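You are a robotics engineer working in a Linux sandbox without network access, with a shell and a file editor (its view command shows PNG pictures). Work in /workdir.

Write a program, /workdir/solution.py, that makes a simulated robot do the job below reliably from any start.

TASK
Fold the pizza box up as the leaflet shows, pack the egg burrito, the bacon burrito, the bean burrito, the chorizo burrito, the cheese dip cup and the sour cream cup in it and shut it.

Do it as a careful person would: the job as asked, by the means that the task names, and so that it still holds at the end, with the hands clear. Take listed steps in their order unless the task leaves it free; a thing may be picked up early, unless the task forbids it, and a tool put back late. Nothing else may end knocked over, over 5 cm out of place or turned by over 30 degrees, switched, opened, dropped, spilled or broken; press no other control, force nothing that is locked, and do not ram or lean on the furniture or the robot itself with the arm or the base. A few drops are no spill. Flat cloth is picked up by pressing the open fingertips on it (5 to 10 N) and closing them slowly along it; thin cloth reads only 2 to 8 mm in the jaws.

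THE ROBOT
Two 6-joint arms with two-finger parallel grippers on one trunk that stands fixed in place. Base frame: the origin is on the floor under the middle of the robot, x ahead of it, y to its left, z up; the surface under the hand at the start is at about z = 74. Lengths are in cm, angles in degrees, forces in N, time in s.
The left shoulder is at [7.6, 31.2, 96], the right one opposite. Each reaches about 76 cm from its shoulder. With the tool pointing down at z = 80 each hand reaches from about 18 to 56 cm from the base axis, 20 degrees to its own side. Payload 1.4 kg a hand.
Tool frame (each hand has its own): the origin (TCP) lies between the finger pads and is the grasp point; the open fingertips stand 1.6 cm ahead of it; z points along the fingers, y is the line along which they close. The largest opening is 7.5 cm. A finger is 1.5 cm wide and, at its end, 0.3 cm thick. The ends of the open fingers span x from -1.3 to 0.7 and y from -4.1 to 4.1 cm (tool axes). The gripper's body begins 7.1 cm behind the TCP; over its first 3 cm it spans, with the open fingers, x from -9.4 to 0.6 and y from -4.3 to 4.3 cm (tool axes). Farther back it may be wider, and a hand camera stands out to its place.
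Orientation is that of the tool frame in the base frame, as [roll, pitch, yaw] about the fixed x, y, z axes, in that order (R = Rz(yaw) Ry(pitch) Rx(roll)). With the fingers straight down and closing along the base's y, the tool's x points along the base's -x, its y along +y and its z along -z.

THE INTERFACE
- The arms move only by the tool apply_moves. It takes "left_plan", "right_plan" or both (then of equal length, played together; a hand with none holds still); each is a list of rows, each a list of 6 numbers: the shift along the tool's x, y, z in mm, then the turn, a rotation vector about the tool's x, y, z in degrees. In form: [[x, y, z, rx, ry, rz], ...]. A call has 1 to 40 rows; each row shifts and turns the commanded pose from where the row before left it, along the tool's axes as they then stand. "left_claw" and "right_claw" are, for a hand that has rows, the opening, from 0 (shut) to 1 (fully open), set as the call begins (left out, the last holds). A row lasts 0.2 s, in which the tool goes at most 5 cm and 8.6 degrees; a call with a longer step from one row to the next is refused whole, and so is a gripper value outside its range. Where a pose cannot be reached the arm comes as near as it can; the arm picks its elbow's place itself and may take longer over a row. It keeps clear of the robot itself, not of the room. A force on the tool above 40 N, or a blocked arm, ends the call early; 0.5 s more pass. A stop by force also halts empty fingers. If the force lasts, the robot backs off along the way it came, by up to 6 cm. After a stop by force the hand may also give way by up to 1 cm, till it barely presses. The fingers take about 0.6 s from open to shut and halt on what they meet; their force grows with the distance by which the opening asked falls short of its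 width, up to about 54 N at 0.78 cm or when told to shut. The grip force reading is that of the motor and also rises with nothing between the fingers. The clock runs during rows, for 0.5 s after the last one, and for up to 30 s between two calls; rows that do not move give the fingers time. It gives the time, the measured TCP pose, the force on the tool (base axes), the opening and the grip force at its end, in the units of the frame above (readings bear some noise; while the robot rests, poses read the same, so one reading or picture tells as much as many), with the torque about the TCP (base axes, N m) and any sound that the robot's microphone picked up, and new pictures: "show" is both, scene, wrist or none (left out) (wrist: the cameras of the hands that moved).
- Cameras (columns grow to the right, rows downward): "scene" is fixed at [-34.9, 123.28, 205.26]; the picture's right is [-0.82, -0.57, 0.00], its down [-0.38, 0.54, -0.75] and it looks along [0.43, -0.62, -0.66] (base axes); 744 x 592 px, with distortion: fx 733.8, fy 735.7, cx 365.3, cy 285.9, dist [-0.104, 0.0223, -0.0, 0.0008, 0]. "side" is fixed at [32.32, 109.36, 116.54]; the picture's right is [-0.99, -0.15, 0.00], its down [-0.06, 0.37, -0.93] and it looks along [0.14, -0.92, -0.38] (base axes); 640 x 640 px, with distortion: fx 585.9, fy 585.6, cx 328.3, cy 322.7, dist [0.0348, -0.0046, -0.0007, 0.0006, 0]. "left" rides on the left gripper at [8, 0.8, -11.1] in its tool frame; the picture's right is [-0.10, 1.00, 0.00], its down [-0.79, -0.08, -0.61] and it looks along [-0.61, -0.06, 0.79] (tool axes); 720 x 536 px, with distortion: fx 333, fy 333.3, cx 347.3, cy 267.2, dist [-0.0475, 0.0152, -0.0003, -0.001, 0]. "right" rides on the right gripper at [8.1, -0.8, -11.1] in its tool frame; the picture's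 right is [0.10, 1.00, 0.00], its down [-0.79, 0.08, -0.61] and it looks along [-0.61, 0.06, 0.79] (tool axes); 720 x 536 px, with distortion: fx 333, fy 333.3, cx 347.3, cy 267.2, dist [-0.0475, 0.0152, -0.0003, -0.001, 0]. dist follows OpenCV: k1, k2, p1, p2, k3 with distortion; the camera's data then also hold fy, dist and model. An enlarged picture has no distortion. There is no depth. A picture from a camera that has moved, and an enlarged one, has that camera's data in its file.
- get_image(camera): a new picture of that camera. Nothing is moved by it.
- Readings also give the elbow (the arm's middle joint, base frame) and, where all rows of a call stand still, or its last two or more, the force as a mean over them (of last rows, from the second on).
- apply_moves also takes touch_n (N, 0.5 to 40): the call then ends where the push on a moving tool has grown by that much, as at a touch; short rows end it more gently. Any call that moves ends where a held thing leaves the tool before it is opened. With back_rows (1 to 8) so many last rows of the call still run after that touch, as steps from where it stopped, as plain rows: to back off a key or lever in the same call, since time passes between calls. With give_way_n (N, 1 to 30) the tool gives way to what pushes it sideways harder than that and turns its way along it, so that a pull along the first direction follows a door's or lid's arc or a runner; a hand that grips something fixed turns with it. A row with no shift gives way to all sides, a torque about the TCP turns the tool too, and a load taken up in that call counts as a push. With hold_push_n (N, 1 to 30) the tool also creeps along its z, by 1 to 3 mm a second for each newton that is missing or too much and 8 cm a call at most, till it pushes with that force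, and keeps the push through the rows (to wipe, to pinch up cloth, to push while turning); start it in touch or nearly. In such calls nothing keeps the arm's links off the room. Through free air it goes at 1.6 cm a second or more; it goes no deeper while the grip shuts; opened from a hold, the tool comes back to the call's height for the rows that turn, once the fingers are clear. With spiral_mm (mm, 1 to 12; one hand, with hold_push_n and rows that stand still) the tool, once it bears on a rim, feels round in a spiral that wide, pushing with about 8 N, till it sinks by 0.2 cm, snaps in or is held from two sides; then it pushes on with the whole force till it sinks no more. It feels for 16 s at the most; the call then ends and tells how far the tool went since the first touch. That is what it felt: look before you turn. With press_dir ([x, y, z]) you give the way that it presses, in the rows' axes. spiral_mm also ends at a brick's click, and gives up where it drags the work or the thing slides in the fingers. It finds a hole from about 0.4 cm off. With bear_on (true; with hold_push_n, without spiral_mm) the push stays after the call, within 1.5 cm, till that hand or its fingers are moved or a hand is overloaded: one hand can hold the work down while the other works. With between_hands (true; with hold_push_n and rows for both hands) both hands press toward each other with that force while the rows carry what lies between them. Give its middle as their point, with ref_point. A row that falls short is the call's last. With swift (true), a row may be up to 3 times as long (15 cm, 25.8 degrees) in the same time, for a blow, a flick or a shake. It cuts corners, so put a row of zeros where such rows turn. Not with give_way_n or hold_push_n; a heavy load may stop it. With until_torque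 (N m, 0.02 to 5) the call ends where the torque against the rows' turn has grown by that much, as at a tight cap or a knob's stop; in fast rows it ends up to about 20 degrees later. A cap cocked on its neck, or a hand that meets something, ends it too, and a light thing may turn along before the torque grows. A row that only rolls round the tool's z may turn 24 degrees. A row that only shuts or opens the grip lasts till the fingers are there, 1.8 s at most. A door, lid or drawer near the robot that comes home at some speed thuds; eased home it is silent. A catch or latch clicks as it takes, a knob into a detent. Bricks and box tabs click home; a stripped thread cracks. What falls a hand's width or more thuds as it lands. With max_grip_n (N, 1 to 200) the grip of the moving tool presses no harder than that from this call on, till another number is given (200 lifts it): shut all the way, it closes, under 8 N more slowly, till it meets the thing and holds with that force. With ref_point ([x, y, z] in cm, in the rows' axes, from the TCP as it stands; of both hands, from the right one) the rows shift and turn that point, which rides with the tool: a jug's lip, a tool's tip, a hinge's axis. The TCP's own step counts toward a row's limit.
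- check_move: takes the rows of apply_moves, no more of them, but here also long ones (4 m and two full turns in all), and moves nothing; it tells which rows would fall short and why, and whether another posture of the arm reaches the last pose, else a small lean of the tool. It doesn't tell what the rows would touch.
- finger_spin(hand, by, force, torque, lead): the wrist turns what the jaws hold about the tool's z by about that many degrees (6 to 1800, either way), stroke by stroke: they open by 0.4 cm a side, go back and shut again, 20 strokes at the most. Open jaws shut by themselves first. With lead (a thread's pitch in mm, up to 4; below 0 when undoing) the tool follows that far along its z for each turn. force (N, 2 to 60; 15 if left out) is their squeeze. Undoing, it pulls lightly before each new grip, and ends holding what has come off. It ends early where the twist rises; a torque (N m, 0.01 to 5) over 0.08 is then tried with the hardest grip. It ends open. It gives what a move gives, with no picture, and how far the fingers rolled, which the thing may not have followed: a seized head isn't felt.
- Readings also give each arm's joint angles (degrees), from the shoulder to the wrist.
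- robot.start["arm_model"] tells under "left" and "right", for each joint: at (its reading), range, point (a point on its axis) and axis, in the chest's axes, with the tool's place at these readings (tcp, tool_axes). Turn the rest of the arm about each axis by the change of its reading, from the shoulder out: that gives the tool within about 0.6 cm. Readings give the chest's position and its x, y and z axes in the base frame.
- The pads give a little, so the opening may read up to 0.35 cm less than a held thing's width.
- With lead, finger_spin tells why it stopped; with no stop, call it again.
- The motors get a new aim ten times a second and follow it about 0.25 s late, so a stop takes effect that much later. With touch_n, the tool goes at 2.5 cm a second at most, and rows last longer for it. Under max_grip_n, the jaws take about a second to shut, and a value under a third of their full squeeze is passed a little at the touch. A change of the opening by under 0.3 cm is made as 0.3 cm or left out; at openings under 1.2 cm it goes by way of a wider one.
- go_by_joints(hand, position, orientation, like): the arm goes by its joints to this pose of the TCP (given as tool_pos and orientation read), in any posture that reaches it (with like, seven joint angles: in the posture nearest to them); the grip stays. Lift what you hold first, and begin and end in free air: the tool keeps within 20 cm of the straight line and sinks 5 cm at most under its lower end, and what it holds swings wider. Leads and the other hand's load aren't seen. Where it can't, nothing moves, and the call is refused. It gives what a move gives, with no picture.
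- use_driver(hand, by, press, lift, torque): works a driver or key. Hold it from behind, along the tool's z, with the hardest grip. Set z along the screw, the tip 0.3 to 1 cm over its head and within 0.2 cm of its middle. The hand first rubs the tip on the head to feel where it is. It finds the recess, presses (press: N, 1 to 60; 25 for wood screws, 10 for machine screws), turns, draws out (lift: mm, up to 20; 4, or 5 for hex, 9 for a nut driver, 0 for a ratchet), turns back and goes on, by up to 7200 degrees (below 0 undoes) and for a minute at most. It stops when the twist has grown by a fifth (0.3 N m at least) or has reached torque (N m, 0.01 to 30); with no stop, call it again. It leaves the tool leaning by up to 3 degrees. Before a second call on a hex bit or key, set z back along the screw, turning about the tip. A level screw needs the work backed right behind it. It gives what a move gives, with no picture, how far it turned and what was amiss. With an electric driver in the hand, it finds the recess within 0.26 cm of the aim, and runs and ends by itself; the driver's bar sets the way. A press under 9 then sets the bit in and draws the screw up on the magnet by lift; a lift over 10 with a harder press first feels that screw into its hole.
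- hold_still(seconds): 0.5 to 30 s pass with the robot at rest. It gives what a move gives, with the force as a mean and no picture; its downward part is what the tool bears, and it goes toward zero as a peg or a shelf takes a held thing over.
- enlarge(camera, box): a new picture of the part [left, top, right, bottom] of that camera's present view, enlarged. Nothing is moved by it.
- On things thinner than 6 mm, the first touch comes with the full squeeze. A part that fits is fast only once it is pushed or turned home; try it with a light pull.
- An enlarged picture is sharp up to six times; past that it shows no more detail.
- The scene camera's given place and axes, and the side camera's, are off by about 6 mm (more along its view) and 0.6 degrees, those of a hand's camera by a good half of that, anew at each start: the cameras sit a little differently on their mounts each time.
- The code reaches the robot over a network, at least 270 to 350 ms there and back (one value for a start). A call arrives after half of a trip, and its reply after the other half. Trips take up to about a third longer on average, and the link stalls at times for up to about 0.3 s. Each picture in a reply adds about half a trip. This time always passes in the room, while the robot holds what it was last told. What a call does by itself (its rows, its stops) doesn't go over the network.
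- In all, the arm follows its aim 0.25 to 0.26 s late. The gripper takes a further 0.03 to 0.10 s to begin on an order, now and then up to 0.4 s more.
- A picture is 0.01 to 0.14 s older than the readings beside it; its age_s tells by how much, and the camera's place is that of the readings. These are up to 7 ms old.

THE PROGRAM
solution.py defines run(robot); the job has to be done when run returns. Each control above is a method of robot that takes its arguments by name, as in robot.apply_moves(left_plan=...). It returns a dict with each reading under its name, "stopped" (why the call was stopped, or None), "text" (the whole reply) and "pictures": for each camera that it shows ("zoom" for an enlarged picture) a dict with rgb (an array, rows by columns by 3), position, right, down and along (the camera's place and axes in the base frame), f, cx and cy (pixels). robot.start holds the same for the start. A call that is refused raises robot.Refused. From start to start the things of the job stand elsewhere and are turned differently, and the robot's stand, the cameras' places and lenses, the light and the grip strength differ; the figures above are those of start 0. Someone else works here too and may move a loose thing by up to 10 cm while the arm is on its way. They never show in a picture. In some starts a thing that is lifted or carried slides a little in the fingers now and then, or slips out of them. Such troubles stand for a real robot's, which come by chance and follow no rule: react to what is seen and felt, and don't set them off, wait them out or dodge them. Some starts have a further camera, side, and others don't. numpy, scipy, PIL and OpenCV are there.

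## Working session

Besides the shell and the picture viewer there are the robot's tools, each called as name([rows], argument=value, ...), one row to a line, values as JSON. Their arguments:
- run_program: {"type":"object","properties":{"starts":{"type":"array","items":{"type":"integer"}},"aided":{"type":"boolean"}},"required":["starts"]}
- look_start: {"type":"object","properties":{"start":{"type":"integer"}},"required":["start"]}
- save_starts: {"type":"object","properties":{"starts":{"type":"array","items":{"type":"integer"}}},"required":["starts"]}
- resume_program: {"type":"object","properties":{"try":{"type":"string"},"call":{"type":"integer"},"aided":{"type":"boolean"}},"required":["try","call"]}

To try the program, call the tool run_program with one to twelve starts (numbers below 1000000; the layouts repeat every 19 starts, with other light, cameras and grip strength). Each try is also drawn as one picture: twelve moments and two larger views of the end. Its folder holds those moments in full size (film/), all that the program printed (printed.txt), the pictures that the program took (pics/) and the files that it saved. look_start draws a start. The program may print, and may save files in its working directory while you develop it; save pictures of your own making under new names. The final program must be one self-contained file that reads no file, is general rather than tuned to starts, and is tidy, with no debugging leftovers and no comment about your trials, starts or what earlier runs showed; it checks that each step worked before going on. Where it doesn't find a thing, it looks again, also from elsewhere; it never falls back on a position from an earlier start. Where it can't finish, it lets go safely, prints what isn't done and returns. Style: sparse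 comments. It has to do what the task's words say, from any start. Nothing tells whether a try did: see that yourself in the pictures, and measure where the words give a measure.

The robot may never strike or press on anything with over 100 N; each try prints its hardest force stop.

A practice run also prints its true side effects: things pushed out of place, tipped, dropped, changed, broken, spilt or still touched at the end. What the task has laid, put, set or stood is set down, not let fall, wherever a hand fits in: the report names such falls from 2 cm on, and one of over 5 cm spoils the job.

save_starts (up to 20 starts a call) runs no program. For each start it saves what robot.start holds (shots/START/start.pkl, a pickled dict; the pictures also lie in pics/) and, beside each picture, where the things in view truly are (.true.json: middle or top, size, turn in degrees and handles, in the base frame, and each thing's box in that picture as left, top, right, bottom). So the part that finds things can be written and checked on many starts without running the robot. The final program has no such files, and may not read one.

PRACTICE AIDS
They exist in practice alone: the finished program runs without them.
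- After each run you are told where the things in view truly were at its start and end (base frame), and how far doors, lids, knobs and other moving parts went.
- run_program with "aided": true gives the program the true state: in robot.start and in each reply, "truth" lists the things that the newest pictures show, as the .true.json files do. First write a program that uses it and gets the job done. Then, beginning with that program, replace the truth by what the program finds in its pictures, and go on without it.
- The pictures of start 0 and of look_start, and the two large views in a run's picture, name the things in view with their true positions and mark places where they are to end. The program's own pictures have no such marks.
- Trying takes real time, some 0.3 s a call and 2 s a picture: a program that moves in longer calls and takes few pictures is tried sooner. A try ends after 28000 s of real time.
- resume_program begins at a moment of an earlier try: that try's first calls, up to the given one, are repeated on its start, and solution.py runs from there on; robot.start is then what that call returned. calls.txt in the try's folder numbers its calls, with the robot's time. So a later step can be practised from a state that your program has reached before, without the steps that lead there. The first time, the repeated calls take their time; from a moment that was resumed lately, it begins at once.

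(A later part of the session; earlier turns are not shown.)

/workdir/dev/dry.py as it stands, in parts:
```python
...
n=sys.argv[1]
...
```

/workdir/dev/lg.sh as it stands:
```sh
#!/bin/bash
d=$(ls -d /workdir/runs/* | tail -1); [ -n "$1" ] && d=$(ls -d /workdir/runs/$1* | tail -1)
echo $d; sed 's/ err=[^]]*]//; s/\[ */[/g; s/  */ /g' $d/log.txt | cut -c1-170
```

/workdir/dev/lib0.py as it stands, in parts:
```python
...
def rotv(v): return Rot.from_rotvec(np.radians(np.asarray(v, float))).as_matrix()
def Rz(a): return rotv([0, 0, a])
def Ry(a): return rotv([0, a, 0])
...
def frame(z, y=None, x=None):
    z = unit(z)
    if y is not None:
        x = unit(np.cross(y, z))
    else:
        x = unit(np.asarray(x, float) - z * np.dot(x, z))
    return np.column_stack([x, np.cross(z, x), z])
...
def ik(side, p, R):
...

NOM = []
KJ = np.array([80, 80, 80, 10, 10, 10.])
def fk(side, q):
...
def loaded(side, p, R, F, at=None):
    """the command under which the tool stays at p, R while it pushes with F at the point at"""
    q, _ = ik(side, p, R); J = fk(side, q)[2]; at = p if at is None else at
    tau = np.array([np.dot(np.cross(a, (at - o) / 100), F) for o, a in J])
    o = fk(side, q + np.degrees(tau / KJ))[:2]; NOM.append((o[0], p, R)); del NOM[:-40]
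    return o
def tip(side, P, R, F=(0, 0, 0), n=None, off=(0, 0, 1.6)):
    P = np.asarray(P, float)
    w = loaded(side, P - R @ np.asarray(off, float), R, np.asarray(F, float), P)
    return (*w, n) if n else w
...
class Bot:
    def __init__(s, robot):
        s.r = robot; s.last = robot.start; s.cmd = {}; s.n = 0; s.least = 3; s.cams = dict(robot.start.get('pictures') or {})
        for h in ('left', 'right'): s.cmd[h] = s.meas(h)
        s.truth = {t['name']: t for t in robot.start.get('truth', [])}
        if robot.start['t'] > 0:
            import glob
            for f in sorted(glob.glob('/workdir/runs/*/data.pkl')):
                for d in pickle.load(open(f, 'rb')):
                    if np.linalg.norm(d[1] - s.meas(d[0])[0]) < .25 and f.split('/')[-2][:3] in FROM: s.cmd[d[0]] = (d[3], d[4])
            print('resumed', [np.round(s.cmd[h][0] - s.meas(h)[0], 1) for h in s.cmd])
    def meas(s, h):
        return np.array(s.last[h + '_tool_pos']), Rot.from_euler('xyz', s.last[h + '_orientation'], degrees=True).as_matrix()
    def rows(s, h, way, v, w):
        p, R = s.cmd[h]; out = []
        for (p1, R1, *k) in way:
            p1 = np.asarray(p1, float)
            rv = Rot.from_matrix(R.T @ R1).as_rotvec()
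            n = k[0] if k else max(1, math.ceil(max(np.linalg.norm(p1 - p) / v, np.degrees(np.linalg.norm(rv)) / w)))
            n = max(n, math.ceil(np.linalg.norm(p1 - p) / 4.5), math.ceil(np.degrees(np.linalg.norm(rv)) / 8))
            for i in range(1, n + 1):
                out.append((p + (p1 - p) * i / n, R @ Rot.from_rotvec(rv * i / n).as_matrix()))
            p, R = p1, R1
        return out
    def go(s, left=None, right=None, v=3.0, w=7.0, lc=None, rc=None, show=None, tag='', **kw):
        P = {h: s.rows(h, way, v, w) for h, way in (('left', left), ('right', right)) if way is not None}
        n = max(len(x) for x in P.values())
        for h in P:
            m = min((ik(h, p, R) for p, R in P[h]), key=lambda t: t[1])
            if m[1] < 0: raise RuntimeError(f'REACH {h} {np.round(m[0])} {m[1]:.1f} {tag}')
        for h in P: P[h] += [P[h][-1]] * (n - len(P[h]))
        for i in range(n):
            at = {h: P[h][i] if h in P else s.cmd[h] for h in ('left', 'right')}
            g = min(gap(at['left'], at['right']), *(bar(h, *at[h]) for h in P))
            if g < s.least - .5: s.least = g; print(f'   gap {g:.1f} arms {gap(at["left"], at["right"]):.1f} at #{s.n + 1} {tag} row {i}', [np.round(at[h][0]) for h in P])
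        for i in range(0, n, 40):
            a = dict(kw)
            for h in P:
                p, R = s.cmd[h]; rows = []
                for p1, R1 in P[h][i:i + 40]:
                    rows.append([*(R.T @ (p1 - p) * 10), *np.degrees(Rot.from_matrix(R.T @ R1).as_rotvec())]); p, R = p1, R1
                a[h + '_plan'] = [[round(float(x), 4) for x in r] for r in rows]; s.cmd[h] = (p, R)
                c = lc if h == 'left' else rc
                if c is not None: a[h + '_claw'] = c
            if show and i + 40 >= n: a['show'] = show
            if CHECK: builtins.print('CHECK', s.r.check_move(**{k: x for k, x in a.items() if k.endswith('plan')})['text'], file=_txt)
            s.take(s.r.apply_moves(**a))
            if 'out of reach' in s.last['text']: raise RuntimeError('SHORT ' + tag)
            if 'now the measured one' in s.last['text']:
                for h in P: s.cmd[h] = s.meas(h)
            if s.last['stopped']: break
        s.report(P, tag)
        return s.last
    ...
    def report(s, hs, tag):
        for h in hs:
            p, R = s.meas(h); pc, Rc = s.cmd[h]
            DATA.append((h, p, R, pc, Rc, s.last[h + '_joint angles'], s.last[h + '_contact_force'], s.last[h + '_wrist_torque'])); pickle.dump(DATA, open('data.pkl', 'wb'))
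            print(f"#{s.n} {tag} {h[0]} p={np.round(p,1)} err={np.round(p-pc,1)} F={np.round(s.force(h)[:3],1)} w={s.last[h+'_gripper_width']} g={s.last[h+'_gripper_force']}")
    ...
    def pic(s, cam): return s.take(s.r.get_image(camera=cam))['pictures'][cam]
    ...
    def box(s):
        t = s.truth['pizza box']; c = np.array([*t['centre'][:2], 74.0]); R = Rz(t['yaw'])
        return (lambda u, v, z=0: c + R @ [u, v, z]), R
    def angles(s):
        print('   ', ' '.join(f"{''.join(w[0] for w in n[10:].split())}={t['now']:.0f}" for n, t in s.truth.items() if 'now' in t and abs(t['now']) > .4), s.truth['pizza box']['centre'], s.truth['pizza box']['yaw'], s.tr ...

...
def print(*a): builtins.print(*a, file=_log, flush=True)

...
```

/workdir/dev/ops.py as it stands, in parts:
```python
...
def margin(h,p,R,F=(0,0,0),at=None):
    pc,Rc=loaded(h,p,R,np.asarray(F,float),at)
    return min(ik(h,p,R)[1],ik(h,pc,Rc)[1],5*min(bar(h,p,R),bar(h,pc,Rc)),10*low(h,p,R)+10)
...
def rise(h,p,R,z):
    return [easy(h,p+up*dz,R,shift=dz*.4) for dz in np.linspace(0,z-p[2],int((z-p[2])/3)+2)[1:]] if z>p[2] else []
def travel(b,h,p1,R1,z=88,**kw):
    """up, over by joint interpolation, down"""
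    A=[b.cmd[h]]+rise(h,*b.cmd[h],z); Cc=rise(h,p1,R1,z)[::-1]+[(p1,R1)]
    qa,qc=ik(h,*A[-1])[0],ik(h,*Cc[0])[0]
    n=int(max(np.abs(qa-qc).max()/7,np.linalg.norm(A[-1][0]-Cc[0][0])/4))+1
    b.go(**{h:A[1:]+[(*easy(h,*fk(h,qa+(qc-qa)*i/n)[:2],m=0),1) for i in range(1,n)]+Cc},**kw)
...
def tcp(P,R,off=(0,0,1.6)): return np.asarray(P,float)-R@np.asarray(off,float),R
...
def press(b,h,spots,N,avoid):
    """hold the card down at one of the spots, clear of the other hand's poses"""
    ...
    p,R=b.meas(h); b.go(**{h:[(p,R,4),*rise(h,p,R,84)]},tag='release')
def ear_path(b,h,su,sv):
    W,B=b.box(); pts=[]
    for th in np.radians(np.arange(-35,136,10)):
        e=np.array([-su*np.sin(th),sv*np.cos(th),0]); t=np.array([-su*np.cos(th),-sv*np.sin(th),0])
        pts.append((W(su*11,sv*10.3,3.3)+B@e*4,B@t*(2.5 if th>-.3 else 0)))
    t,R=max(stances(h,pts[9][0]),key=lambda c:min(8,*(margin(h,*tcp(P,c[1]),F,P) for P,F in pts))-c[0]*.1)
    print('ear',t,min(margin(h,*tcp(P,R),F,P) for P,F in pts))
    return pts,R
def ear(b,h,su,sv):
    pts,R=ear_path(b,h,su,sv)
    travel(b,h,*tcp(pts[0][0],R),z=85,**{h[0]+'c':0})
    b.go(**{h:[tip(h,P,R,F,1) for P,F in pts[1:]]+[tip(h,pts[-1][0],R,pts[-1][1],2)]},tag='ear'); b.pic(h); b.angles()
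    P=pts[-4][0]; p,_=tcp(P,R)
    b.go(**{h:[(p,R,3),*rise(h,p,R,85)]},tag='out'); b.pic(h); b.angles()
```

```bash
cd /workdir; cat > /tmp/t.py <<'EOF'
import sys,os,glob,re; sys.path.insert(0,'/workdir/dev'); os.chdir('/tmp')
import builtins
from lib0 import *
for d in sorted(glob.glob('/workdir/runs/03[5-9]*')):
    D=pickle.load(open(d+'/data.pkl','rb')); L=[l for l in open(d+'/log.txt') if l.startswith('#')]
    builtins.print(d[-12:]); k=0
    for x,l in zip(D,L):
        tag=l.split()[1]
        if tag in('l','r','out','off'):
            q=ik(x[0],x[1],x[2])[0]; qc=ik(x[0],x[3],x[4])[0]; k+=1
            if k<7: builtins.print('  ',x[0][0],tag,np.round(q),np.round(qc-q,2))
EOF
python /tmp/t.py
```

```text
/035_start10
   l l [ 25.  68.  44.  64.  79. -39.] [-0.03  0.88  0.   -0.39 -0.58 -0.39]
   l l [ 32.  46.  79.  40.  96. -35.] [ 0.17 -0.96 -0.15  0.42 -0.26 -0.03]
   l l [-26.  10. 101.  68.  91.  -1.] [-0.26 -0.44  0.19  0.95 -0.69  0.51]
   r r [-27.  10. 101.  70.  90.  -0.] [ 0.28 -0.96  0.52 -0.36 -0.11  0.45]
   l l [ 25.  66.  48.  69.  85. -40.] [ 0.39  1.58 -1.03  0.34 -0.55 -0.36]
   l l [ 32.  46.  80.  47. 101. -34.] [ 0.26 -0.62 -0.67  0.62 -0.57  0.13]
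s/035_start2
   l l [ 15.  66.  48.  70.  83. -64.] [ 0.    1.32  0.27 -0.71 -0.58 -0.22]
   l l [ 20.  38.  92.  38.  91. -62.] [ 0.14 -0.32 -0.41  0.19 -0.37  0.14]
   l l [-26.  10. 101.  69.  91.  -0.] [-0.37 -0.8   0.44  0.77 -0.6   0.3 ]
   r r [-27.   9. 102.  69.  90.  -0.] [ 0.19  0.17 -0.11  0.04 -0.2   0.46]
   l l [ 21.  66.  47.  67.  78. -57.] [-0.01  2.16 -2.14  0.51 -0.57 -0.31]
   l l [ 27.  40.  90.  36.  89. -54.] [ 0.18 -1.01 -0.26  0.66 -0.16  0.09]
s/035_start4
   r r [ 22.  68.  44.  59.  66. -55.] [-0.03  0.98  0.98 -0.98 -0.39 -0.27]
   r r [ 28.  39.  94.  20.  79. -54.] [-0.01 -0.31 -1.39  0.7  -0.17 -0.08]
   l l [-26.   9. 101.  70.  90.  -0.] [-0.26  0.51  0.65 -1.06 -0.5   0.3 ]
   r r [-26.  10. 101.  69.  89.  -0.] [-0.23 -0.87  0.55  0.41  0.7   0.34]
   r r [ 22.  69.  43.  60.  66. -55.] [ 0.02 -0.16  1.02 -1.3  -0.48 -0.39]
   r r [ 28.  40.  94.  20.  80. -54.] [ 0.28 -0.77 -1.11  0.87 -0.18  0.21]
s/035_start9
   l l [ 10.  66.  48.  73.  92. 107.] [ 0.17  0.63  0.8  -0.6   0.52  0.28]
   l l [ 13.  36.  97.  36.  98. 109.] [ 0.26 -0.87 -0.5   0.57  0.19 -0.04]
   l l [-27.  10. 101.  69.  91.   0.] [-0.05 -1.12  0.84  0.28 -0.6  -0.49]
   r r [-27.  10. 101.  70.  90.  -0.] [ 0.08 -0.68  0.44 -0.56 -0.2   0.34]
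   l l [ 15.  67.  46.  69.  79. -67.] [ 0.09  1.26 -0.06 -0.1  -0.58 -0.31]
   l l [ 20.  37.  95.  31.  87. -64.] [ 0.11 -1.07 -0.06  0.21 -0.36  0.04]
/036_start10
   l l [ 23.  65.  49.  62.  72. -39.] [-0.01  1.36 -0.54  0.02 -0.5  -0.53]
   l l [ 33.  40.  90.  30.  93. -35.] [ 0.17 -0.57 -1.15  1.13 -0.18  0.09]
/037_start10
   l l [ 23.  66.  48.  62.  72. -39.] [-0.16  1.17 -0.12 -0.36 -0.63 -0.57]
   l off [ 28.  44.  76.  52.  77. -35.] [-0.12 -1.21 -0.26  0.41 -0.38 -0.3 ]
   l l [-27.  10. 101.  69.  89.  -1.] [-0.06 -0.96  0.88  0.37  0.6   0.8 ]
   l l [ 68.  56.  67.  46. 102.   0.] [ 0.22  0.74  0.11 -0.34  0.65  0.42]
   l off [58. 50. 65. 55. 88. -7.] [ 0.25 -0.8  -0.69  0.39  0.74  0.4 ]
   l l [-26.  10. 101.  69.  90.   0.] [-0.33 -0.63  0.47  0.56 -0.1  -0.07]
/037_start12
   l l [ 13.  64.  51.  64.  71. -50.] [ 0.04  0.62  0.58 -0.56 -0.29 -0.34]
   l off [ 18.  42.  80.  51.  77. -46.] [-0.18 -0.95 -0.38  0.36 -0.51 -0.42]
   l l [-26.  10. 101.  69.  90.   0.] [-0.57 -1.    0.63  0.56  0.3  -0.  ]
/038_start10
   r r [-26.  10. 101.  70.  90.   0.] [-0.12 -0.76  0.21 -0.45 -0.2  -0.06]
   l l [-26.  10. 101.  70.  91.  -0.] [-0.58 -0.61  0.45 -0.54 -0.5   0.18]
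   l l [ 23.  66.  47.  63.  72. -39.] [ 0.06  0.4   1.5  -1.27 -0.41 -0.5 ]
   l off [ 27.  55.  59.  61.  76. -37.] [-0.14 -1.69 -0.09 -0.42 -0.22 -0.05]
   l l [-26.  12.  99.  70.  90.  -0.] [-0.87 -2.85  2.63 -0.98 -0.1   0.19]
   l l [ 64.  46.  85.  43. 100.  -4.] [ 0.17  1.28  0.08 -1.5   2.08  0.41]
/038_start12
   r r [-26.  10. 101.  70.  90.   0.] [-0.29 -0.7   0.47 -0.46  0.41 -0.43]
   l l [-27.   9. 101.  70.  90.  -1.] [ 0.43  0.25  0.61 -0.66 -0.4   0.59]
   l l [ 13.  64.  51.  64.  71. -50.] [ 0.23  0.75  0.99 -1.1  -0.15 -0.33]
   l l [ 30.  27. 123.  -5. 109. -48.] [ 0.17 -0.89 -0.25  0.05 -0.31  0.09]
/039_start10
   l l [ 30.  27. 130.  -2.  85.  74.] [ 0.04  0.19  0.33  1.28 -0.86  1.56]
   r r [ 26.  65.  47.  56.  90. -43.] [-0.12  0.3   0.91 -1.31  0.81 -0.57]
   r out [ 32.  47.  72.  51.  91. -37.] [-0.36 -1.22 -1.05  0.62  0.93  0.02]
   r r [ 35.  18. 131.  32.  90. -37.] [-0.6   0.71  0.47 -1.28  0.3  -0.56]
   r out [ 38.  25. 107.  50.  88. -34.] [-0.74 -0.89 -0.49  0.09  1.54 -0.78]
   r r [ -6.  40. 107.  24.  56. -14.] [-0.58 -0.17  1.17 -1.68 -0.35  0.59]
```

```bash
cd /workdir; python - <<'EOF'
s=open('/workdir/dev/lib0.py').read()
s=s.replace("for h in ('left', 'right'): s.cmd[h] = s.meas(h)\n","for h in ('left', 'right'): s.cmd[h] = s.meas(h)\n        s.sent = dict(s.cmd); s.slip = {h: np.zeros(6) for h in s.cmd}\n",1)
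s=s.replace("in FROM: s.cmd[d[0]] = (d[3], d[4])","in FROM:\n                        s.cmd[d[0]] = (d[3], d[4]); s.sent[d[0]], s.slip[d[0]] = d[8:] if len(d) > 8 else ((d[3], d[4]), np.zeros(6))")
s=s.replace('''                p, R = s.cmd[h]; rows = []
                for p1, R1 in P[h][i:i + 40]:
''','''                p, R = s.sent[h]; rows = []; q0 = ik(h, *s.cmd[h])[0]
                for o in P[h][i:i + 40]:
                    q = ik(h, *o)[0]; s.slip[h] = np.clip(s.slip[h] + np.clip((q - q0) / .3, -1, 1), -1, 1); q0 = q
                    p1, R1 = fk(h, q + s.slip[h] * DRAG)[:2]; NOM.append((p1, *next((n[1:] for n in NOM[::-1] if np.linalg.norm(n[0] - o[0]) < 1e-6), o)))
''')
s=s.replace("for r in rows]; s.cmd[h] = (p, R)","for r in rows]; s.cmd[h] = o; s.sent[h] = (p, R)")
s=s.replace("for h in P: s.cmd[h] = s.meas(h)","for h in P: s.cmd[h] = s.sent[h] = s.meas(h); s.slip[h] *= 0")
s=s.replace("s.last[h + '_wrist_torque']))","s.last[h + '_wrist_torque'], s.sent[h], s.slip[h].copy()))")
s=s.replace("NOM = []","NOM = []; DRAG = np.array([.25, .8, .55, .55, .5, .4])").replace("del NOM[:-40]","del NOM[:-200]")
s=s.replace("math.ceil(np.linalg.norm(p1 - p) / 4.5), math.ceil(np.degrees(np.linalg.norm(rv)) / 8))","math.ceil(np.linalg.norm(p1 - p) / 3.4), math.ceil(np.degrees(np.linalg.norm(rv)) / 6.5))")
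open('/workdir/dev/lib0.py','w').write(s)
s=open('/workdir/dev/ops.py').read()
s=s[:s.index('def ear_path')]+'''def ear_path(b,h,su,sv):
    W,B=b.box(); H=W(su*10.9,sv*10.3,4.); e=B[:,1]*sv; o=[]
    for sg,r in ((1,3.6),(-1,4.1)):
        for t in (0,6,12,18):
            T=rotv(-B[:,1]*t*np.sign(B[:,0]@(H-[6,30 if h=='left' else -30,0]))); way=[]
            for th in np.linspace(0,142,15):
                Q=Rz(th*su*sv); way.append((H+Q@e*r,T@Q@frame(-up,x=-sg*e)))
            o.append((min(8,*(margin(h,*x) for x in way))-t*.15+sg*.2,sg,t,way))
    m,sg,t,way=max(o,key=lambda x:x[0]); print('ear',h,su,sv,round(m,1),sg,t)
    return way
def ear(b,h,su,sv):
    way=ear_path(b,h,su,sv); C=h[0]+'c'; W,B=b.box(); p,R=way[0]
    travel(b,h,p+B[:,0]*su*.6,R,z=84,**{C:.6},max_grip_n=200); b.pic(h)
    b.go(**{h:[(p,R,3)],C:0},max_grip_n=25,tag='pinch'); b.pic(h); b.angles()
    b.go(**{h:way},tag='ear'); b.pic(h); b.angles()
    b.go(**{h:way[:7:-1]},tag='back'); p,R=way[8]
    b.go(**{h:[(p,R,2),*rise(h,p,R,84)],C:.35},max_grip_n=200,tag='out'); b.pic(h); b.angles()
'''
open('/workdir/dev/ops.py','w').write(s)
EOF
cat > solution.py <<'EOF'
import sys; sys.path.insert(0,'/workdir/dev')
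from ops import *
def run(robot):
    FROM.append('038'); b=Bot(robot); b.pic('scene'); W,B=b.box()
    avoid=[]
    for su in (1,-1): avoid+=ear_path(b,'right',su,-1)[::4]
    avoid.append(tcp(W(0,-7,6),frame(-up,y=B[:,1])))
    press(b,'left',[W(0,5,.3),W(0,8,.3)],20,avoid)
    for su in (1,-1): ear(b,'right',su,-1)
    b.pic('side'); b.angles()
    h='right'; W,B=b.box(); v=B[:,1]; ax=B[:,0]
    def arc(phi,r): return W(0,-10.65-r*np.cos(np.radians(phi)),r*np.sin(np.radians(phi)))
    Rs=[rotv(ax*30)@frame(-up,y=v*sg)@Ry(l) for sg in (1,-1) for l in (-20,-10,0,10,20)]
    R=max(Rs,key=lambda R:min(margin(h,*tcp(arc(f,11.6),R),v*7) for f in (0,50)))
    P=arc(0,13.3)
    travel(b,h,*tcp(P+up*1.2,R),rc=0)
    b.go(right=[(*tcp(P-up*.7,R),5),tip(h,P-up*.3,R,-up*2,2)],tag='touch')
    p,Rm=b.meas(h); P=p+Rm@[0,0,1.6]; E=P+v*1.4
    b.go(right=[tip(h,E,R,v*5.5-up*2,8)],tag='slide'); b.pic(h); b.angles()
    p,Rm=b.meas(h); E=p+Rm@[0,0,1.6]
    for fs in (((2,5.5),(5,5),(8,4.5)),((12,3.5),(16,2.5),(20,2)),((26,1.5),(32,1.5),(38,1.5))):
        way=[]
        for f,C in fs:
            a=np.radians(f); inw=v*np.cos(a)-up*np.sin(a); t=v*np.sin(a)+up*np.cos(a)
            way.append(tip(h,E+arc(f,11.6)-arc(0,11.6),R,inw*C+t*2.,2))
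        b.go(right=way,tag='lift'); b.pic(h); b.pic('side'); b.angles()
    p,Rm=b.meas(h); b.go(right=[(p-v*5,R,6)],tag='off'); b.pic(h); b.angles()
EOF
python dev/dry.py 10 38.3 -1.6 19 2>&1 | tail -3;  grep -v '^#' /tmp/dry/log.txt | grep -v '='
```

```text
dry ok
ear right 1 -1 7.4 -1 0
ear right -1 -1 8.2 1 0
press 1 38 4.3 1.0
ear right 1 -1 7.4 -1 0
ear right -1 -1 8.2 1 0
```

resume_program(try="038_start10", call=80, aided=true)

```text
start 10: the program ran to its end; ended at 237 s after 37 calls; force stops 0; side effects: order box is still touched; picture: runs/040_start10/film.png
truly, at the start (base frame, cm): pizza box middle [39.1, -0.7, 74.1], turned 25.0 degrees; egg burrito middle [30.6, -44.4, 75.8], turned -110.0 degrees; pizza box inside top [39.0, -0.6, 74.3], turned 25.0 degrees; bacon burrito middle [26.3, -29.7, 75.8], turned 110.0 degrees; bean burrito middle [58.6, -35.5, 75.8], turned 59.0 degrees; chorizo burrito middle [43.3, -40.5, 75.8], turned 118.0 degrees; cheese dip cup middle [61.8, 28.2, 75.7], turned -179.0 degrees; sour cream cup middle [72.3, 32.2, 75.7], turned -144.0 degrees; pizza box right lid wing middle [38.5, 28.5, 74.1], turned to 0.0 degrees (shut 90.0, open 0.0); pizza box lid flap middle [22.6, 34.4, 74.1], turned to 0.0 degrees (shut 90.0, open 0.0); pizza box lid middle [27.9, 23.1, 74.1], turned to 0.0 degrees (shut 90.0, open 0.0); pizza box right back ear middle [45.2, 16.7, 74.1], turned to 0.0 degrees (shut 90.0, open 0.0); pizza box left lid wing middle [17.0, 18.4, 74.1], turned to 0.0 degrees (shut 90.0, open 0.0); pizza box back wall middle [33.4, 11.4, 74.1], turned to -0.0 degrees (shut 90.0, open 0.0); peg tin middle [38.0, -94.0, 76.2], turned -90.0 degrees; pizza box left front ear middle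 [33.1, -18.2, 74.1], turned to -0.0 degrees (shut 90.0, open 0.0)
truly, at the end (base frame, cm): pizza box middle [38.1, -1.8, 74.1], turned 17.0 degrees; egg burrito middle [30.6, -44.4, 75.8], turned -110.0 degrees; pizza box inside top [38.0, -1.6, 74.3], turned 17.0 degrees; bacon burrito middle [26.3, -29.7, 75.8], turned 110.0 degrees; bean burrito middle [58.6, -35.5, 75.8], turned 59.0 degrees; chorizo burrito middle [43.3, -40.5, 75.8], turned 118.0 degrees; cheese dip cup middle [61.8, 28.2, 75.7], turned -179.0 degrees; sour cream cup middle [72.3, 32.2, 75.7], turned -144.0 degrees; pizza box back wall middle [34.2, 11.0, 74.1], turned to 0.1 degrees (shut 90.0, open 0.0); pizza box inner wall middle [43.8, -20.5, 74.3], turned to 1.3 degrees (shut 90.0, open 0.0); pizza box wall top middle [42.9, -17.6, 74.2], turned to 1.2 degrees (shut 90.0, open 0.0); pizza box left back ear middle [23.8, 7.7, 76.8], turned to 0.0 degrees (shut 90.0, open 0.0); pizza box right back ear middle [44.7, 14.1, 76.8], turned to -0.0 degrees (shut 90.0, open 0.0); pizza box front wall middle [42.0, -14.6, 74.2], turned to 0.3 degrees (shut 90.0, open 0.0); pizza box left side middle [27.7, -5.0, 76.8], turned to 73.9 degrees (shut 90.0, open 0.0); pizza box right side middle [48.6, 1.4, 76.8], turned to 72.5 degrees (shut 90.0, open 0.0)
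truly, parts that move: pizza box right lid wing turns from 90 (shut) to 0 (open) degrees: 0 at the start, 0 to 0.7 on the way, 0.7 at the end; pizza box lid flap turns from 90 (shut) to 0 (open) degrees: 0 at the start, 0 to 0 on the way, 0 at the end; pizza box lid turns from 90 (shut) to 0 (open) degrees: 0 at the start, -0.1 to 0 on the way, -0.1 at the end; pizza box right back ear turns from 90 (shut) to 0 (open) degrees: 0 at the start, 0 to 0 on the way, -0 at the end; pizza box left lid wing turns from 90 (shut) to 0 (open) degrees: 0 at the start, 0 to 0.2 on the way, 0.2 at the end; pizza box back wall turns from 90 (shut) to 0 (open) degrees: -0 at the start, -0 to 0.1 on the way, 0.1 at the end; pizza box left front ear turns from 90 (shut) to 0 (open) degrees: -0 at the start, -0.1 to 142.4 on the way, 75.9 at the end; pizza box inner wall turns from 90 (shut) to 0 (open) degrees: -0 at the start, -0 to 1.3 on the way, 1.3 at the end
```

```bash
cd /workdir; dev/lg.sh
```

```text
/workdir/runs/040_start10
resumed [array([-1.1, -0.2, 0.8]), array([0.1, -0.2, 0.2])]
ear right 1 -1 7.4 -1 0
ear right -1 -1 8.2 1 0
press 1 38 4.3 1.0
#2 l p=[35.6 6. 77. ] F=[-1. 1.4 3.8] w=0.0 g=38.9
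#3 hold l p=[35.5 6.5 75.3] F=[-0.9 0.8 -16.2] w=0.0 g=38.8
ear right 1 -1 7.4 -1 0
#4 r p=[53.3 -11.1 77.6] F=[0.5 -0.6 0.1] w=4.49 g=0.1
#6 pinch r p=[52.7 -11.3 77.2] F=[0.2 -0.5 1.3] w=2.11 g=0.4
 rlw=1 ls=74 rs=73 [38.3, -1.6, 74.1] 19.0 0
#8 ear r p=[47.4 -6.8 77.9] F=[0.7 3.4 -0.6] w=0.37 g=27.4
 rlw=1 ls=74 rs=79 rfe=128 [38.1, -1.8, 74.1] 17.0 0
#10 back r p=[47.6 -9.9 77.9] F=[1.6 -0.1 0.2] w=0.34 g=25.9
#11 out r p=[47.9 -9.4 83.4] F=[0.3 -0.6 1.6] w=2.62 g=0.1
 rlw=1 ls=74 rs=72 rfe=70 [38.1, -1.8, 74.1] 17.0 0
ear right -1 -1 8.2 1 0
#13 r p=[30.5 -18.4 77.7] F=[0.3 -1.1 2.6] w=4.52 g=0.0
#15 pinch r p=[31.5 -18. 77.8] F=[0.3 -1.2 2.7] w=2.58 g=0.0
 rlw=1 ls=74 rs=72 rfe=70 [38.1, -1.8, 74.1] 17.0 0
#17 ear r p=[32.2 -10.7 77.7] F=[-0.4 -1.4 1.8] w=0.24 g=26.0
 rlw=1 lfe=142 ls=90 rs=72 rfe=70 [38.1, -1.8, 74.1] 17.0 0
#19 back r p=[34.6 -13.8 77.9] F=[-0.4 -0.8 0.6] w=0.27 g=26.5
#20 out r p=[33.9 -14.1 83.8] F=[0.7 -0.6 1.4] w=2.65 g=0.1
 rlw=1 lfe=76 ls=74 rs=72 rfe=70 [38.1, -1.8, 74.1] 17.0 0
 rlw=1 lfe=76 ls=74 rs=72 rfe=70 [38.1, -1.8, 74.1] 17.0 0
#23 r p=[44.2 -25.2 76. ] F=[-0.3 -1.6 2.4] w=0.0 g=42.4
#24 touch r p=[44.1 -25.2 75.8] F=[1.1 0.6 -5.2] w=0.0 g=42.6
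#25 slide r p=[43.5 -24. 75.9] F=[-1.3 6.6 -4.3] w=0.0 g=42.5
 rlw=1 lfe=76 ls=74 rs=72 rfe=70 [38.1, -1.8, 74.1] 17.0 0
#27 lift r p=[42.2 -21.9 77.8] F=[-0. -0.6 3.3] w=0.0 g=42.0
 rlw=1 lfe=76 iw=1 wt=1 ls=74 rs=72 rfe=70 [38.1, -1.8, 74.1] 17.0 0
#30 lift r p=[42.5 -21.8 80.1] F=[-0.1 -1.5 1.9] w=0.0 g=42.5
 rlw=1 lfe=76 iw=1 wt=1 ls=74 rs=72 rfe=70 [38.1, -1.8, 74.1] 17.0 0
#33 lift r p=[42.2 -20.3 83.2] F=[-0.2 -1.6 1.9] w=0.0 g=41.8
 rlw=1 lfe=76 iw=1 wt=1 ls=74 rs=72 rfe=70 [38.1, -1.8, 74.1] 17.0 0
#36 off r p=[43.2 -24.8 82.7] F=[-0.2 -1.4 2.1] w=0.0 g=42.8
 rlw=1 lfe=76 iw=1 wt=1 ls=74 rs=72 rfe=70 [38.1, -1.8, 74.1] 17.0 0
```

```bash
cd /workdir; sed -n 21,24p runs/040_start10/calls.txt; grep -c . runs/040_start10/calls.txt; cat > solution.py <<'EOF'
import sys; sys.path.insert(0,'/workdir/dev')
from ops import *
def run(robot):
    FROM.append('040'); b=Bot(robot); b.pic('scene'); W,B=b.box()
    h='right'; W,B=b.box(); v=B[:,1]; ax=B[:,0]
    def arc(phi,r): return W(0,-10.65-r*np.cos(np.radians(phi)),r*np.sin(np.radians(phi)))
    Rs=[rotv(ax*30)@frame(-up,y=v*sg)@Ry(l) for sg in (1,-1) for l in (-20,-10,0,10,20)]
    R=max(Rs,key=lambda R:min(margin(h,*tcp(arc(f,11.6),R),v*7) for f in (0,50)))
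    P=arc(0,13.)
    travel(b,h,*tcp(P+up*1.2,R),rc=0)
    b.go(right=[(*tcp(P-up*.5,R),5)],tag='touch')
    p,Rm=b.meas(h); P=p+Rm@[0,0,1.6]; E=P+v*2
    b.go(right=[tip(h,E,R,v*7-up*2,8)],tag='slide'); b.pic(h); b.angles()
    p,Rm=b.meas(h); E=p+Rm@[0,0,1.6]
    for fs in (((1,7.5),(3,7.5),(6,7)),((10,5.5),(14,4),(18,3)),((24,2),(30,1.5),(38,1.5))):
        way=[]
        for f,C in fs:
            a=np.radians(f); inw=v*np.cos(a)-up*np.sin(a); t=v*np.sin(a)+up*np.cos(a)
            way.append(tip(h,E+arc(f,11.6)-arc(0,11.6),R,inw*C+t*2.,2))
        b.go(right=way,tag='lift'); b.pic(h); b.pic('side'); b.angles()
    p,Rm=b.meas(h); b.go(right=[(p-v*5,R,6)],tag='off'); b.pic(h); b.angles()
EOF
python dev/dry.py 10 38.3 -1.6 19 2>&1 | tail -3; tail -18 runs/040_start10/calls.txt | head -5
```

```text
21 46.6 s get_image
22 49.4 s apply_moves
23 50.9 s apply_moves
24 51.2 s get_image
117
dry ok
100 214.3 s apply_moves
101 214.6 s get_image
102 215.1 s get_image
103 219.4 s apply_moves
104 221.7 s apply_moves
```

resume_program(try="040_start10", call=102, aided=true)

```text
start 10: the program ran to its end; ended at 237 s after 16 calls; force stops 0; side effects: order box is still touched; picture: runs/041_start10/film.png
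truly, at the start (base frame, cm): pizza box middle [39.1, -0.7, 74.1], turned 25.0 degrees; egg burrito middle [30.6, -44.4, 75.8], turned -110.0 degrees; pizza box inside top [39.0, -0.6, 74.3], turned 25.0 degrees; bacon burrito middle [26.3, -29.7, 75.8], turned 110.0 degrees; bean burrito middle [58.6, -35.5, 75.8], turned 59.0 degrees; chorizo burrito middle [43.3, -40.5, 75.8], turned 118.0 degrees; cheese dip cup middle [61.8, 28.2, 75.7], turned -179.0 degrees; sour cream cup middle [72.3, 32.2, 75.7], turned -144.0 degrees; pizza box right lid wing middle [38.5, 28.5, 74.1], turned to 0.0 degrees (shut 90.0, open 0.0); pizza box lid flap middle [22.6, 34.4, 74.1], turned to 0.0 degrees (shut 90.0, open 0.0); pizza box lid middle [27.9, 23.1, 74.1], turned to 0.0 degrees (shut 90.0, open 0.0); pizza box right back ear middle [45.2, 16.7, 74.1], turned to 0.0 degrees (shut 90.0, open 0.0); pizza box left lid wing middle [17.0, 18.4, 74.1], turned to 0.0 degrees (shut 90.0, open 0.0); pizza box back wall middle [33.4, 11.4, 74.1], turned to -0.0 degrees (shut 90.0, open 0.0); peg tin middle [38.0, -94.0, 76.2], turned -90.0 degrees; pizza box left front ear middle [33.1, -18.2, 74.1], turned to -0.0 degrees (shut 90.0, open 0.0)
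truly, at the end (base frame, cm): pizza box middle [38.1, -1.8, 74.1], turned 17.0 degrees; egg burrito middle [30.6, -44.4, 75.8], turned -110.0 degrees; pizza box inside top [38.0, -1.6, 74.3], turned 17.0 degrees; bacon burrito middle [26.3, -29.7, 75.8], turned 110.0 degrees; bean burrito middle [58.6, -35.5, 75.8], turned 59.0 degrees; chorizo burrito middle [43.3, -40.5, 75.8], turned 118.0 degrees; cheese dip cup middle [61.8, 28.2, 75.7], turned -179.0 degrees; sour cream cup middle [72.3, 32.2, 75.7], turned -144.0 degrees; pizza box back wall middle [34.2, 11.1, 74.1], turned to 0.1 degrees (shut 90.0, open 0.0); pizza box inner wall middle [43.8, -20.5, 74.3], turned to 1.1 degrees (shut 90.0, open 0.0); pizza box wall top middle [42.9, -17.6, 74.2], turned to 1.0 degrees (shut 90.0, open 0.0); pizza box left back ear middle [23.8, 7.7, 76.8], turned to 0.0 degrees (shut 90.0, open 0.0); pizza box right back ear middle [44.7, 14.1, 76.8], turned to -0.0 degrees (shut 90.0, open 0.0); pizza box front wall middle [42.0, -14.6, 74.2], turned to 0.0 degrees (shut 90.0, open 0.0); pizza box left side middle [27.6, -5.0, 76.8], turned to 73.9 degrees (shut 90.0, open 0.0); pizza box right side middle [48.6, 1.4, 76.8], turned to 72.5 degrees (shut 90.0, open 0.0)
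truly, parts that move: pizza box right lid wing turns from 90 (shut) to 0 (open) degrees: 0 at the start, 0 to 0.7 on the way, 0.7 at the end; pizza box lid flap turns from 90 (shut) to 0 (open) degrees: 0 at the start, 0 to 0 on the way, 0 at the end; pizza box lid turns from 90 (shut) to 0 (open) degrees: 0 at the start, -0.1 to 0 on the way, -0.1 at the end; pizza box right back ear turns from 90 (shut) to 0 (open) degrees: 0 at the start, 0 to 0 on the way, -0 at the end; pizza box left lid wing turns from 90 (shut) to 0 (open) degrees: 0 at the start, 0 to 0.2 on the way, 0.2 at the end; pizza box back wall turns from 90 (shut) to 0 (open) degrees: -0 at the start, -0 to 0.1 on the way, 0.1 at the end; pizza box left front ear turns from 90 (shut) to 0 (open) degrees: -0 at the start, -0.1 to 142.4 on the way, 75.9 at the end; pizza box inner wall turns from 90 (shut) to 0 (open) degrees: -0 at the start, -0 to 1.6 on the way, 1.1 at the end
```

```bash
cd /workdir; dev/lg.sh
```

```text
/workdir/runs/041_start10
resumed [array([-4.6, 4.5, -3.7]), array([0.3, -0.3, 0.2])]
#2 r p=[44. -24.8 76. ] F=[-0.6 -1.7 2.2] w=0.0 g=42.1
#3 touch r p=[44. -24.7 75.8] F=[1. 0.6 -4.1] w=0.0 g=42.5
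#4 slide r p=[43.6 -23.7 76. ] F=[-1.4 10. -5.1] w=0.0 g=42.6
 lfe=76 ls=74 rs=72 [38.1, -1.8, 74.1] 17.0 0
#6 lift r p=[43.6 -23.8 76.9] F=[-2.2 6.8 2.4] w=0.0 g=42.4
 lfe=76 fw=3 ls=74 wt=2 rs=72 iw=2 [38.1, -1.8, 74.1] 17.0 0
#9 lift r p=[42.3 -21.8 79.7] F=[0.4 -0. 1.4] w=0.0 g=41.9
 lfe=76 ls=74 wt=1 rs=72 iw=1 [38.1, -1.8, 74.1] 17.0 0
#12 lift r p=[42.2 -20. 83.2] F=[-0.1 -2. 2.7] w=0.0 g=42.4
 lfe=76 ls=74 wt=1 rs=72 iw=1 [38.1, -1.8, 74.1] 17.0 0
#15 off r p=[43.3 -24.4 82.8] F=[0.2 -1.3 1.8] w=0.0 g=42.3
 lfe=76 ls=74 wt=1 rs=72 iw=1 [38.1, -1.8, 74.1] 17.0 0
```

```bash
cd /workdir; cat >> dev/ops.py <<'EOF'

def front_up(b,h):
    W,B=b.box(); v=B[:,1]; ax=B[:,0]; C=h[0]+'c'
    def dirn(a): return -v*np.cos(np.radians(a))+up*np.sin(np.radians(a))
    H=W(0,-10.65,.15)
    def grip(phi,psi): return H+dirn(phi)*5.8+dirn(psi)*3.9
    path=[(0,55),(10,55),(20,56),(30,58),(40,60),(50,64),(60,72),(70,82),(80,92),(90,102),(98,110)]
    def Rof(psi,sg,l): return rotv(ax*(90-psi))@frame(-up,y=v*sg)@Ry(l)
    sg,l=max(((sg,l) for sg in (1,-1) for l in (-20,-10,0,10,20)),key=lambda c:min(8,*(margin(h,grip(f,s),Rof(s,*c)) for f,s in path))-abs(c[1])*.1)
    R=Rof(58,sg,l); P=H+dirn(0)*13
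    travel(b,h,*tcp(P+up*1.2,R),**{C:0})
    b.go(**{h:[(*tcp(P-up*.6,R),5)]},tag='touch')
    p,Rm=b.meas(h); P=p+Rm@[0,0,1.6]
    b.go(**{h:[tip(h,P+v*2,R,v*6.5-up*2,8)]},tag='slide')
    p,Rm=b.meas(h); E=p+Rm@[0,0,1.6]
    b.go(**{h:[tip(h,E+up*z+v*y,R,v*c+up*f,2) for z,y,c,f in ((.2,0,8,1),(.7,0,8,2.5),(1.4,.1,8,2.5),(2.2,.3,7.5,2),(3,.7,6.5,1),(3.8,1.3,5,0),(4.4,2.2,4,-1),(4.8,3.4,3,-2))]},tag='lift'); b.pic(h); b.pic('side'); b.angles()
    R=Rof(55,sg,l); off=(0,-sg*2.2,1.6)
    b.go(**{h:[(*tcp(E+up*3.5-v*3,R),5)]},tag='off'); b.pic(h); b.angles()
    b.go(**{h:[(*tcp(E+up*.4-v*1.5,R,off),4),(*tcp(E+up*.4+v*1.8,R,off),4),(grip(0,55)-v*.5-up*.5,R,4)],C:4.4/7.5},tag='under'); b.pic(h); b.angles()
    b.go(**{h:[(grip(0,55),R,6)],C:0},max_grip_n=35,tag='pinch'); b.pic(h); b.angles()
    for part in (path[1:5],path[5:]):
        b.go(**{h:[(*loaded(h,grip(f,s),Rof(s,sg,l),dirn(f+90)*3.5),2) for f,s in part]},tag='raise'); b.pic(h); b.pic('side'); b.angles()
    p,R=grip(60,76),Rof(76,sg,l)
    b.go(**{h:[(p,R,6)]},tag='ease')
    b.go(**{h:[(p,R,2),(p+dirn(76)*5,R,4)],C:.6},max_grip_n=200,tag='off'); b.pic(h); b.angles()
def front_over(b,h):
    W,B=b.box(); v=B[:,1]; ax=B[:,0]; C=h[0]+'c'
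    def at(y,z): return W(0,-10.65+y,z)
    path=[(-10,6,0,0),(-6,6.5,1,0),(-3,8,2,0),(-1,8.8,3,0),(1,9.2,4,-1),(2.6,8.7,3.5,-3),(3.7,7.4,2,-4),(4.1,5.9,0,-5),(3.9,4.5,-1.5,-5),(3.5,3.2,-3,-5),(3.1,2.2,-3,-3)]
    def poses(sg,l):
        R=frame(-up,y=v*sg)@Ry(l); return [tip(h,at(y,z),R,v*fy+up*fz,3,off=(0,sg*2.6,1.6)) for y,z,fy,fz in path]
    sg,l=max(((sg,l) for sg in (1,-1) for l in (-20,-10,0,10,20)),key=lambda c:min(8,*(margin(h,*x[:2]) for x in poses(*c)))-abs(c[1])*.1)
    way=poses(sg,l); R=frame(-up,y=v*sg)@Ry(l)
    travel(b,h,*way[0][:2],z=90,**{C:5.2/7.5})
    for part in (way[1:4],way[4:8],way[8:]):
        b.go(**{h:part},tag='over'); b.pic(h); b.pic('side'); b.angles()
    b.go(**{h:[(at(.35,3.4),R,6)],C:0},max_grip_n=40,tag='squeeze'); b.pic(h); b.angles()
    b.go(**{h:[(*loaded(h,at(.35,3.4),R,-up*10),6)]},tag='down'); b.pic(h); b.angles()
    b.go(**{h:[(at(.35,3.4),R,3),(at(.35,9),R,5)],C:.6},max_grip_n=200,tag='off'); b.pic(h); b.pic('side'); b.angles()
EOF
cat > solution.py <<'EOF'
import sys; sys.path.insert(0,'/workdir/dev')
from ops import *
def run(robot):
    FROM.append('040'); b=Bot(robot); b.pic('scene')
    front_up(b,'right'); front_over(b,'right')
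EOF
python dev/dry.py 10 38.3 -1.6 17 2>&1 | tail -3
```

```text
dry ok
```

resume_program(try="040_start10", call=102, aided=true)

```text
start 10: the program ran to its end; ended at 274 s after 39 calls; force stops 0; side effects: order box is still touched; picture: runs/042_start10/film.png
truly, at the start (base frame, cm): pizza box middle [39.1, -0.7, 74.1], turned 25.0 degrees; egg burrito middle [30.6, -44.4, 75.8], turned -110.0 degrees; pizza box inside top [39.0, -0.6, 74.3], turned 25.0 degrees; bacon burrito middle [26.3, -29.7, 75.8], turned 110.0 degrees; bean burrito middle [58.6, -35.5, 75.8], turned 59.0 degrees; chorizo burrito middle [43.3, -40.5, 75.8], turned 118.0 degrees; cheese dip cup middle [61.8, 28.2, 75.7], turned -179.0 degrees; sour cream cup middle [72.3, 32.2, 75.7], turned -144.0 degrees; pizza box right lid wing middle [38.5, 28.5, 74.1], turned to 0.0 degrees (shut 90.0, open 0.0); pizza box lid flap middle [22.6, 34.4, 74.1], turned to 0.0 degrees (shut 90.0, open 0.0); pizza box lid middle [27.9, 23.1, 74.1], turned to 0.0 degrees (shut 90.0, open 0.0); pizza box right back ear middle [45.2, 16.7, 74.1], turned to 0.0 degrees (shut 90.0, open 0.0); pizza box left lid wing middle [17.0, 18.4, 74.1], turned to 0.0 degrees (shut 90.0, open 0.0); pizza box back wall middle [33.4, 11.4, 74.1], turned to -0.0 degrees (shut 90.0, open 0.0); peg tin middle [38.0, -94.0, 76.2], turned -90.0 degrees; pizza box left front ear middle [33.1, -18.2, 74.1], turned to -0.0 degrees (shut 90.0, open 0.0)
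truly, at the end (base frame, cm): pizza box middle [38.1, -1.7, 74.1], turned 17.0 degrees; egg burrito middle [30.6, -44.4, 75.8], turned -110.0 degrees; pizza box inside top [38.1, -1.5, 74.3], turned 17.0 degrees; bacon burrito middle [26.3, -29.7, 75.8], turned 110.0 degrees; bean burrito middle [58.6, -35.5, 75.8], turned 59.0 degrees; chorizo burrito middle [43.3, -40.5, 75.8], turned 118.0 degrees; cheese dip cup middle [61.8, 28.2, 75.7], turned -179.0 degrees; sour cream cup middle [72.3, 32.2, 75.7], turned -144.0 degrees; pizza box back wall middle [34.1, 11.1, 74.1], turned to 0.1 degrees (shut 90.0, open 0.0); pizza box front wall middle [42.1, -14.5, 74.2], turned to -0.0 degrees (shut 90.0, open 0.0); pizza box left front ear middle [33.6, -14.7, 77.6], turned to 75.8 degrees (shut 90.0, open 0.0); pizza box right front ear middle [49.4, -10.0, 77.6], turned to 70.1 degrees (shut 90.0, open 0.0); pizza box wall top middle [43.0, -17.5, 74.2], turned to -0.1 degrees (shut 90.0, open 0.0); pizza box left back ear middle [23.8, 7.7, 76.8], turned to 0.0 degrees (shut 90.0, open 0.0); pizza box inner wall middle [43.9, -20.4, 74.2], turned to 0.1 degrees (shut 90.0, open 0.0); pizza box right back ear middle [44.7, 14.2, 76.8], turned to -0.0 degrees (shut 90.0, open 0.0)
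truly, parts that move: pizza box right lid wing turns from 90 (shut) to 0 (open) degrees: 0 at the start, 0 to 0 on the way, 0 at the end; pizza box lid flap turns from 90 (shut) to 0 (open) degrees: 0 at the start, 0 to 0 on the way, 0 at the end; pizza box lid turns from 90 (shut) to 0 (open) degrees: 0 at the start, 0 to 0 on the way, 0 at the end; pizza box right back ear turns from 90 (shut) to 0 (open) degrees: 0 at the start, 0 to 0 on the way, -0 at the end; pizza box left lid wing turns from 90 (shut) to 0 (open) degrees: 0 at the start, 0 to 0 on the way, 0 at the end; pizza box back wall turns from 90 (shut) to 0 (open) degrees: -0 at the start, -0 to 0.1 on the way, 0.1 at the end; pizza box left front ear turns from 90 (shut) to 0 (open) degrees: -0 at the start, -0 to 75.9 on the way, 75.8 at the end; pizza box left back ear turns from 90 (shut) to 0 (open) degrees: 0 at the start, 0 to 0 on the way, 0 at the end
```

```bash
cd /workdir; dev/lg.sh
```

```text
/workdir/runs/042_start10
resumed [array([-4.6, 4.5, -3.7]), array([0.3, -0.3, 0.2])]
#2 r p=[44.6 -24.8 76.4] F=[0.1 -1.2 1.6] w=0.0 g=42.1
#3 touch r p=[44.5 -24.9 75.6] F=[0.2 -0. -1.5] w=0.0 g=42.5
#4 slide r p=[44.2 -23.6 75.8] F=[-2.7 8. -4.3] w=0.0 g=42.6
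#5 lift r p=[42. -19. 79.8] F=[1.5 -1.7 2.6] w=0.0 g=42.5
 lfe=76 ls=74 wt=1 rs=72 iw=1 rfe=70 [38.1, -1.8, 74.1] 17.0 0
#8 off r p=[44.8 -26.2 79. ] F=[0.7 -1. 1.4] w=0.0 g=42.1
 lfe=76 ls=74 wt=1 rs=72 iw=1 rfe=70 [38.1, -1.8, 74.1] 17.0 0
#10 under r p=[43.5 -21.7 76.9] F=[0.1 4.2 -2. ] w=4.45 g=1.7
 lfe=76 ls=74 wt=1 rs=72 iw=1 rfe=70 [38.1, -1.8, 74.1] 17.0 0
#12 pinch r p=[44. -21.8 76.5] F=[-0.4 4.6 1.2] w=0.0 g=0.1
 lfe=76 ls=74 rs=72 rfe=70 [38.1, -1.7, 74.1] 17.0 0
#14 raise r p=[42. -16.7 81.8] F=[0.7 -1.3 1.9] w=0.0 g=0.0
 lfe=76 ls=74 rs=72 rfe=70 [38.1, -1.7, 74.1] 17.0 0
#17 raise r p=[39.8 -7.9 83.1] F=[-0. -0.9 -0.8] w=0.0 g=0.0
 lfe=76 ls=74 rs=72 rfe=70 [38.1, -1.7, 74.1] 17.0 0
#20 ease r p=[41.6 -15.3 82.6] F=[0.6 -1.1 1.6] w=0.0 g=0.1
#21 off r p=[42.3 -16.3 87.3] F=[0.9 -1.5 2.6] w=4.45 g=0.0
 lfe=76 ls=74 rs=72 rfe=70 [38.1, -1.7, 74.1] 17.0 0
#23 r p=[44.4 -23.7 81.2] F=[0.4 -1.1 1.2] w=5.13 g=0.2
#24 over r p=[41.4 -13.6 84. ] F=[0.9 -0.5 2.2] w=5.13 g=0.0
 lfe=76 ls=74 rs=72 rfe=70 [38.1, -1.7, 74.1] 17.0 0
#27 over r p=[40. -10.5 80.1] F=[0.7 -1.1 0.6] w=5.13 g=0.0
 lfe=76 ls=74 rs=72 rfe=70 [38.1, -1.7, 74.1] 17.0 0
#30 over r p=[40.5 -13. 76.8] F=[0.7 -1.1 0.7] w=5.13 g=0.1
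 lfe=76 ls=74 rs=72 rfe=70 [38.1, -1.7, 74.1] 17.0 0
#33 squeeze r p=[40.2 -11.3 76.9] F=[0.9 -0.6 2.2] w=0.0 g=42.0
 lfe=76 ls=74 rs=72 rfe=70 [38.1, -1.7, 74.1] 17.0 0
#35 down r p=[40.2 -11.4 75.9] F=[0.5 -0.8 -3.5] w=0.0 g=42.4
 lfe=76 ls=74 rs=72 rfe=70 [38.1, -1.7, 74.1] 17.0 0
#37 off r p=[40.6 -11. 82.5] F=[1.5 -1. 2.7] w=4.52 g=0.0
 lfe=76 ls=74 rs=72 rfe=70 [38.1, -1.7, 74.1] 17.0 0
```

```bash
cd /workdir; python - <<'EOF'
s=open('/workdir/dev/ops.py').read()
a=s.index("    R=Rof(58,sg,l); P=H+dirn(0)*13"); e=s.index("    R=Rof(55,sg,l); off=")
s=s[:a]+'''    R=Rof(75,sg,l); P=H+dirn(0)*12.7; off=(-.3,-sg*2.2,1.6)
    travel(b,h,*tcp(P+up*1.2,R,off),**{C:4.4/7.5})
    b.go(**{h:[(*tcp(P-up*.6,R,off),5)]},tag='touch')
    p,Rm=b.meas(h); P=p+Rm@off
    b.go(**{h:[tip(h,P+v*1.8,R,v*6.5-up*2,8,off)]},tag='slide'); b.pic(h)
    p,Rm=b.meas(h); E=p+Rm@off
    for fs in ((1,3,6,10),(14,18,23),(28,34,40)):
        b.go(**{h:[tip(h,E+(dirn(f)-dirn(0))*11.6,R,-dirn(f)*7+dirn(f+90)*min(2,f*.2),2,off) for f in fs]},tag='lift'); b.pic(h); b.angles()
    if b.truth['pizza box inner wall']['now']<3: raise RuntimeError('lost')
'''+s[e:]
s=s.replace("b.go(**{h:[(*tcp(E+up*3.5-v*3,R),5)]},tag='off')","b.go(**{h:[(*tcp(E+up*6-v*2,R,off),5)]},tag='off')")
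open('/workdir/dev/ops.py','w').write(s)
EOF
python dev/dry.py 10 38.3 -1.6 17 2>&1 | tail -3
```

```text
dry ok
```

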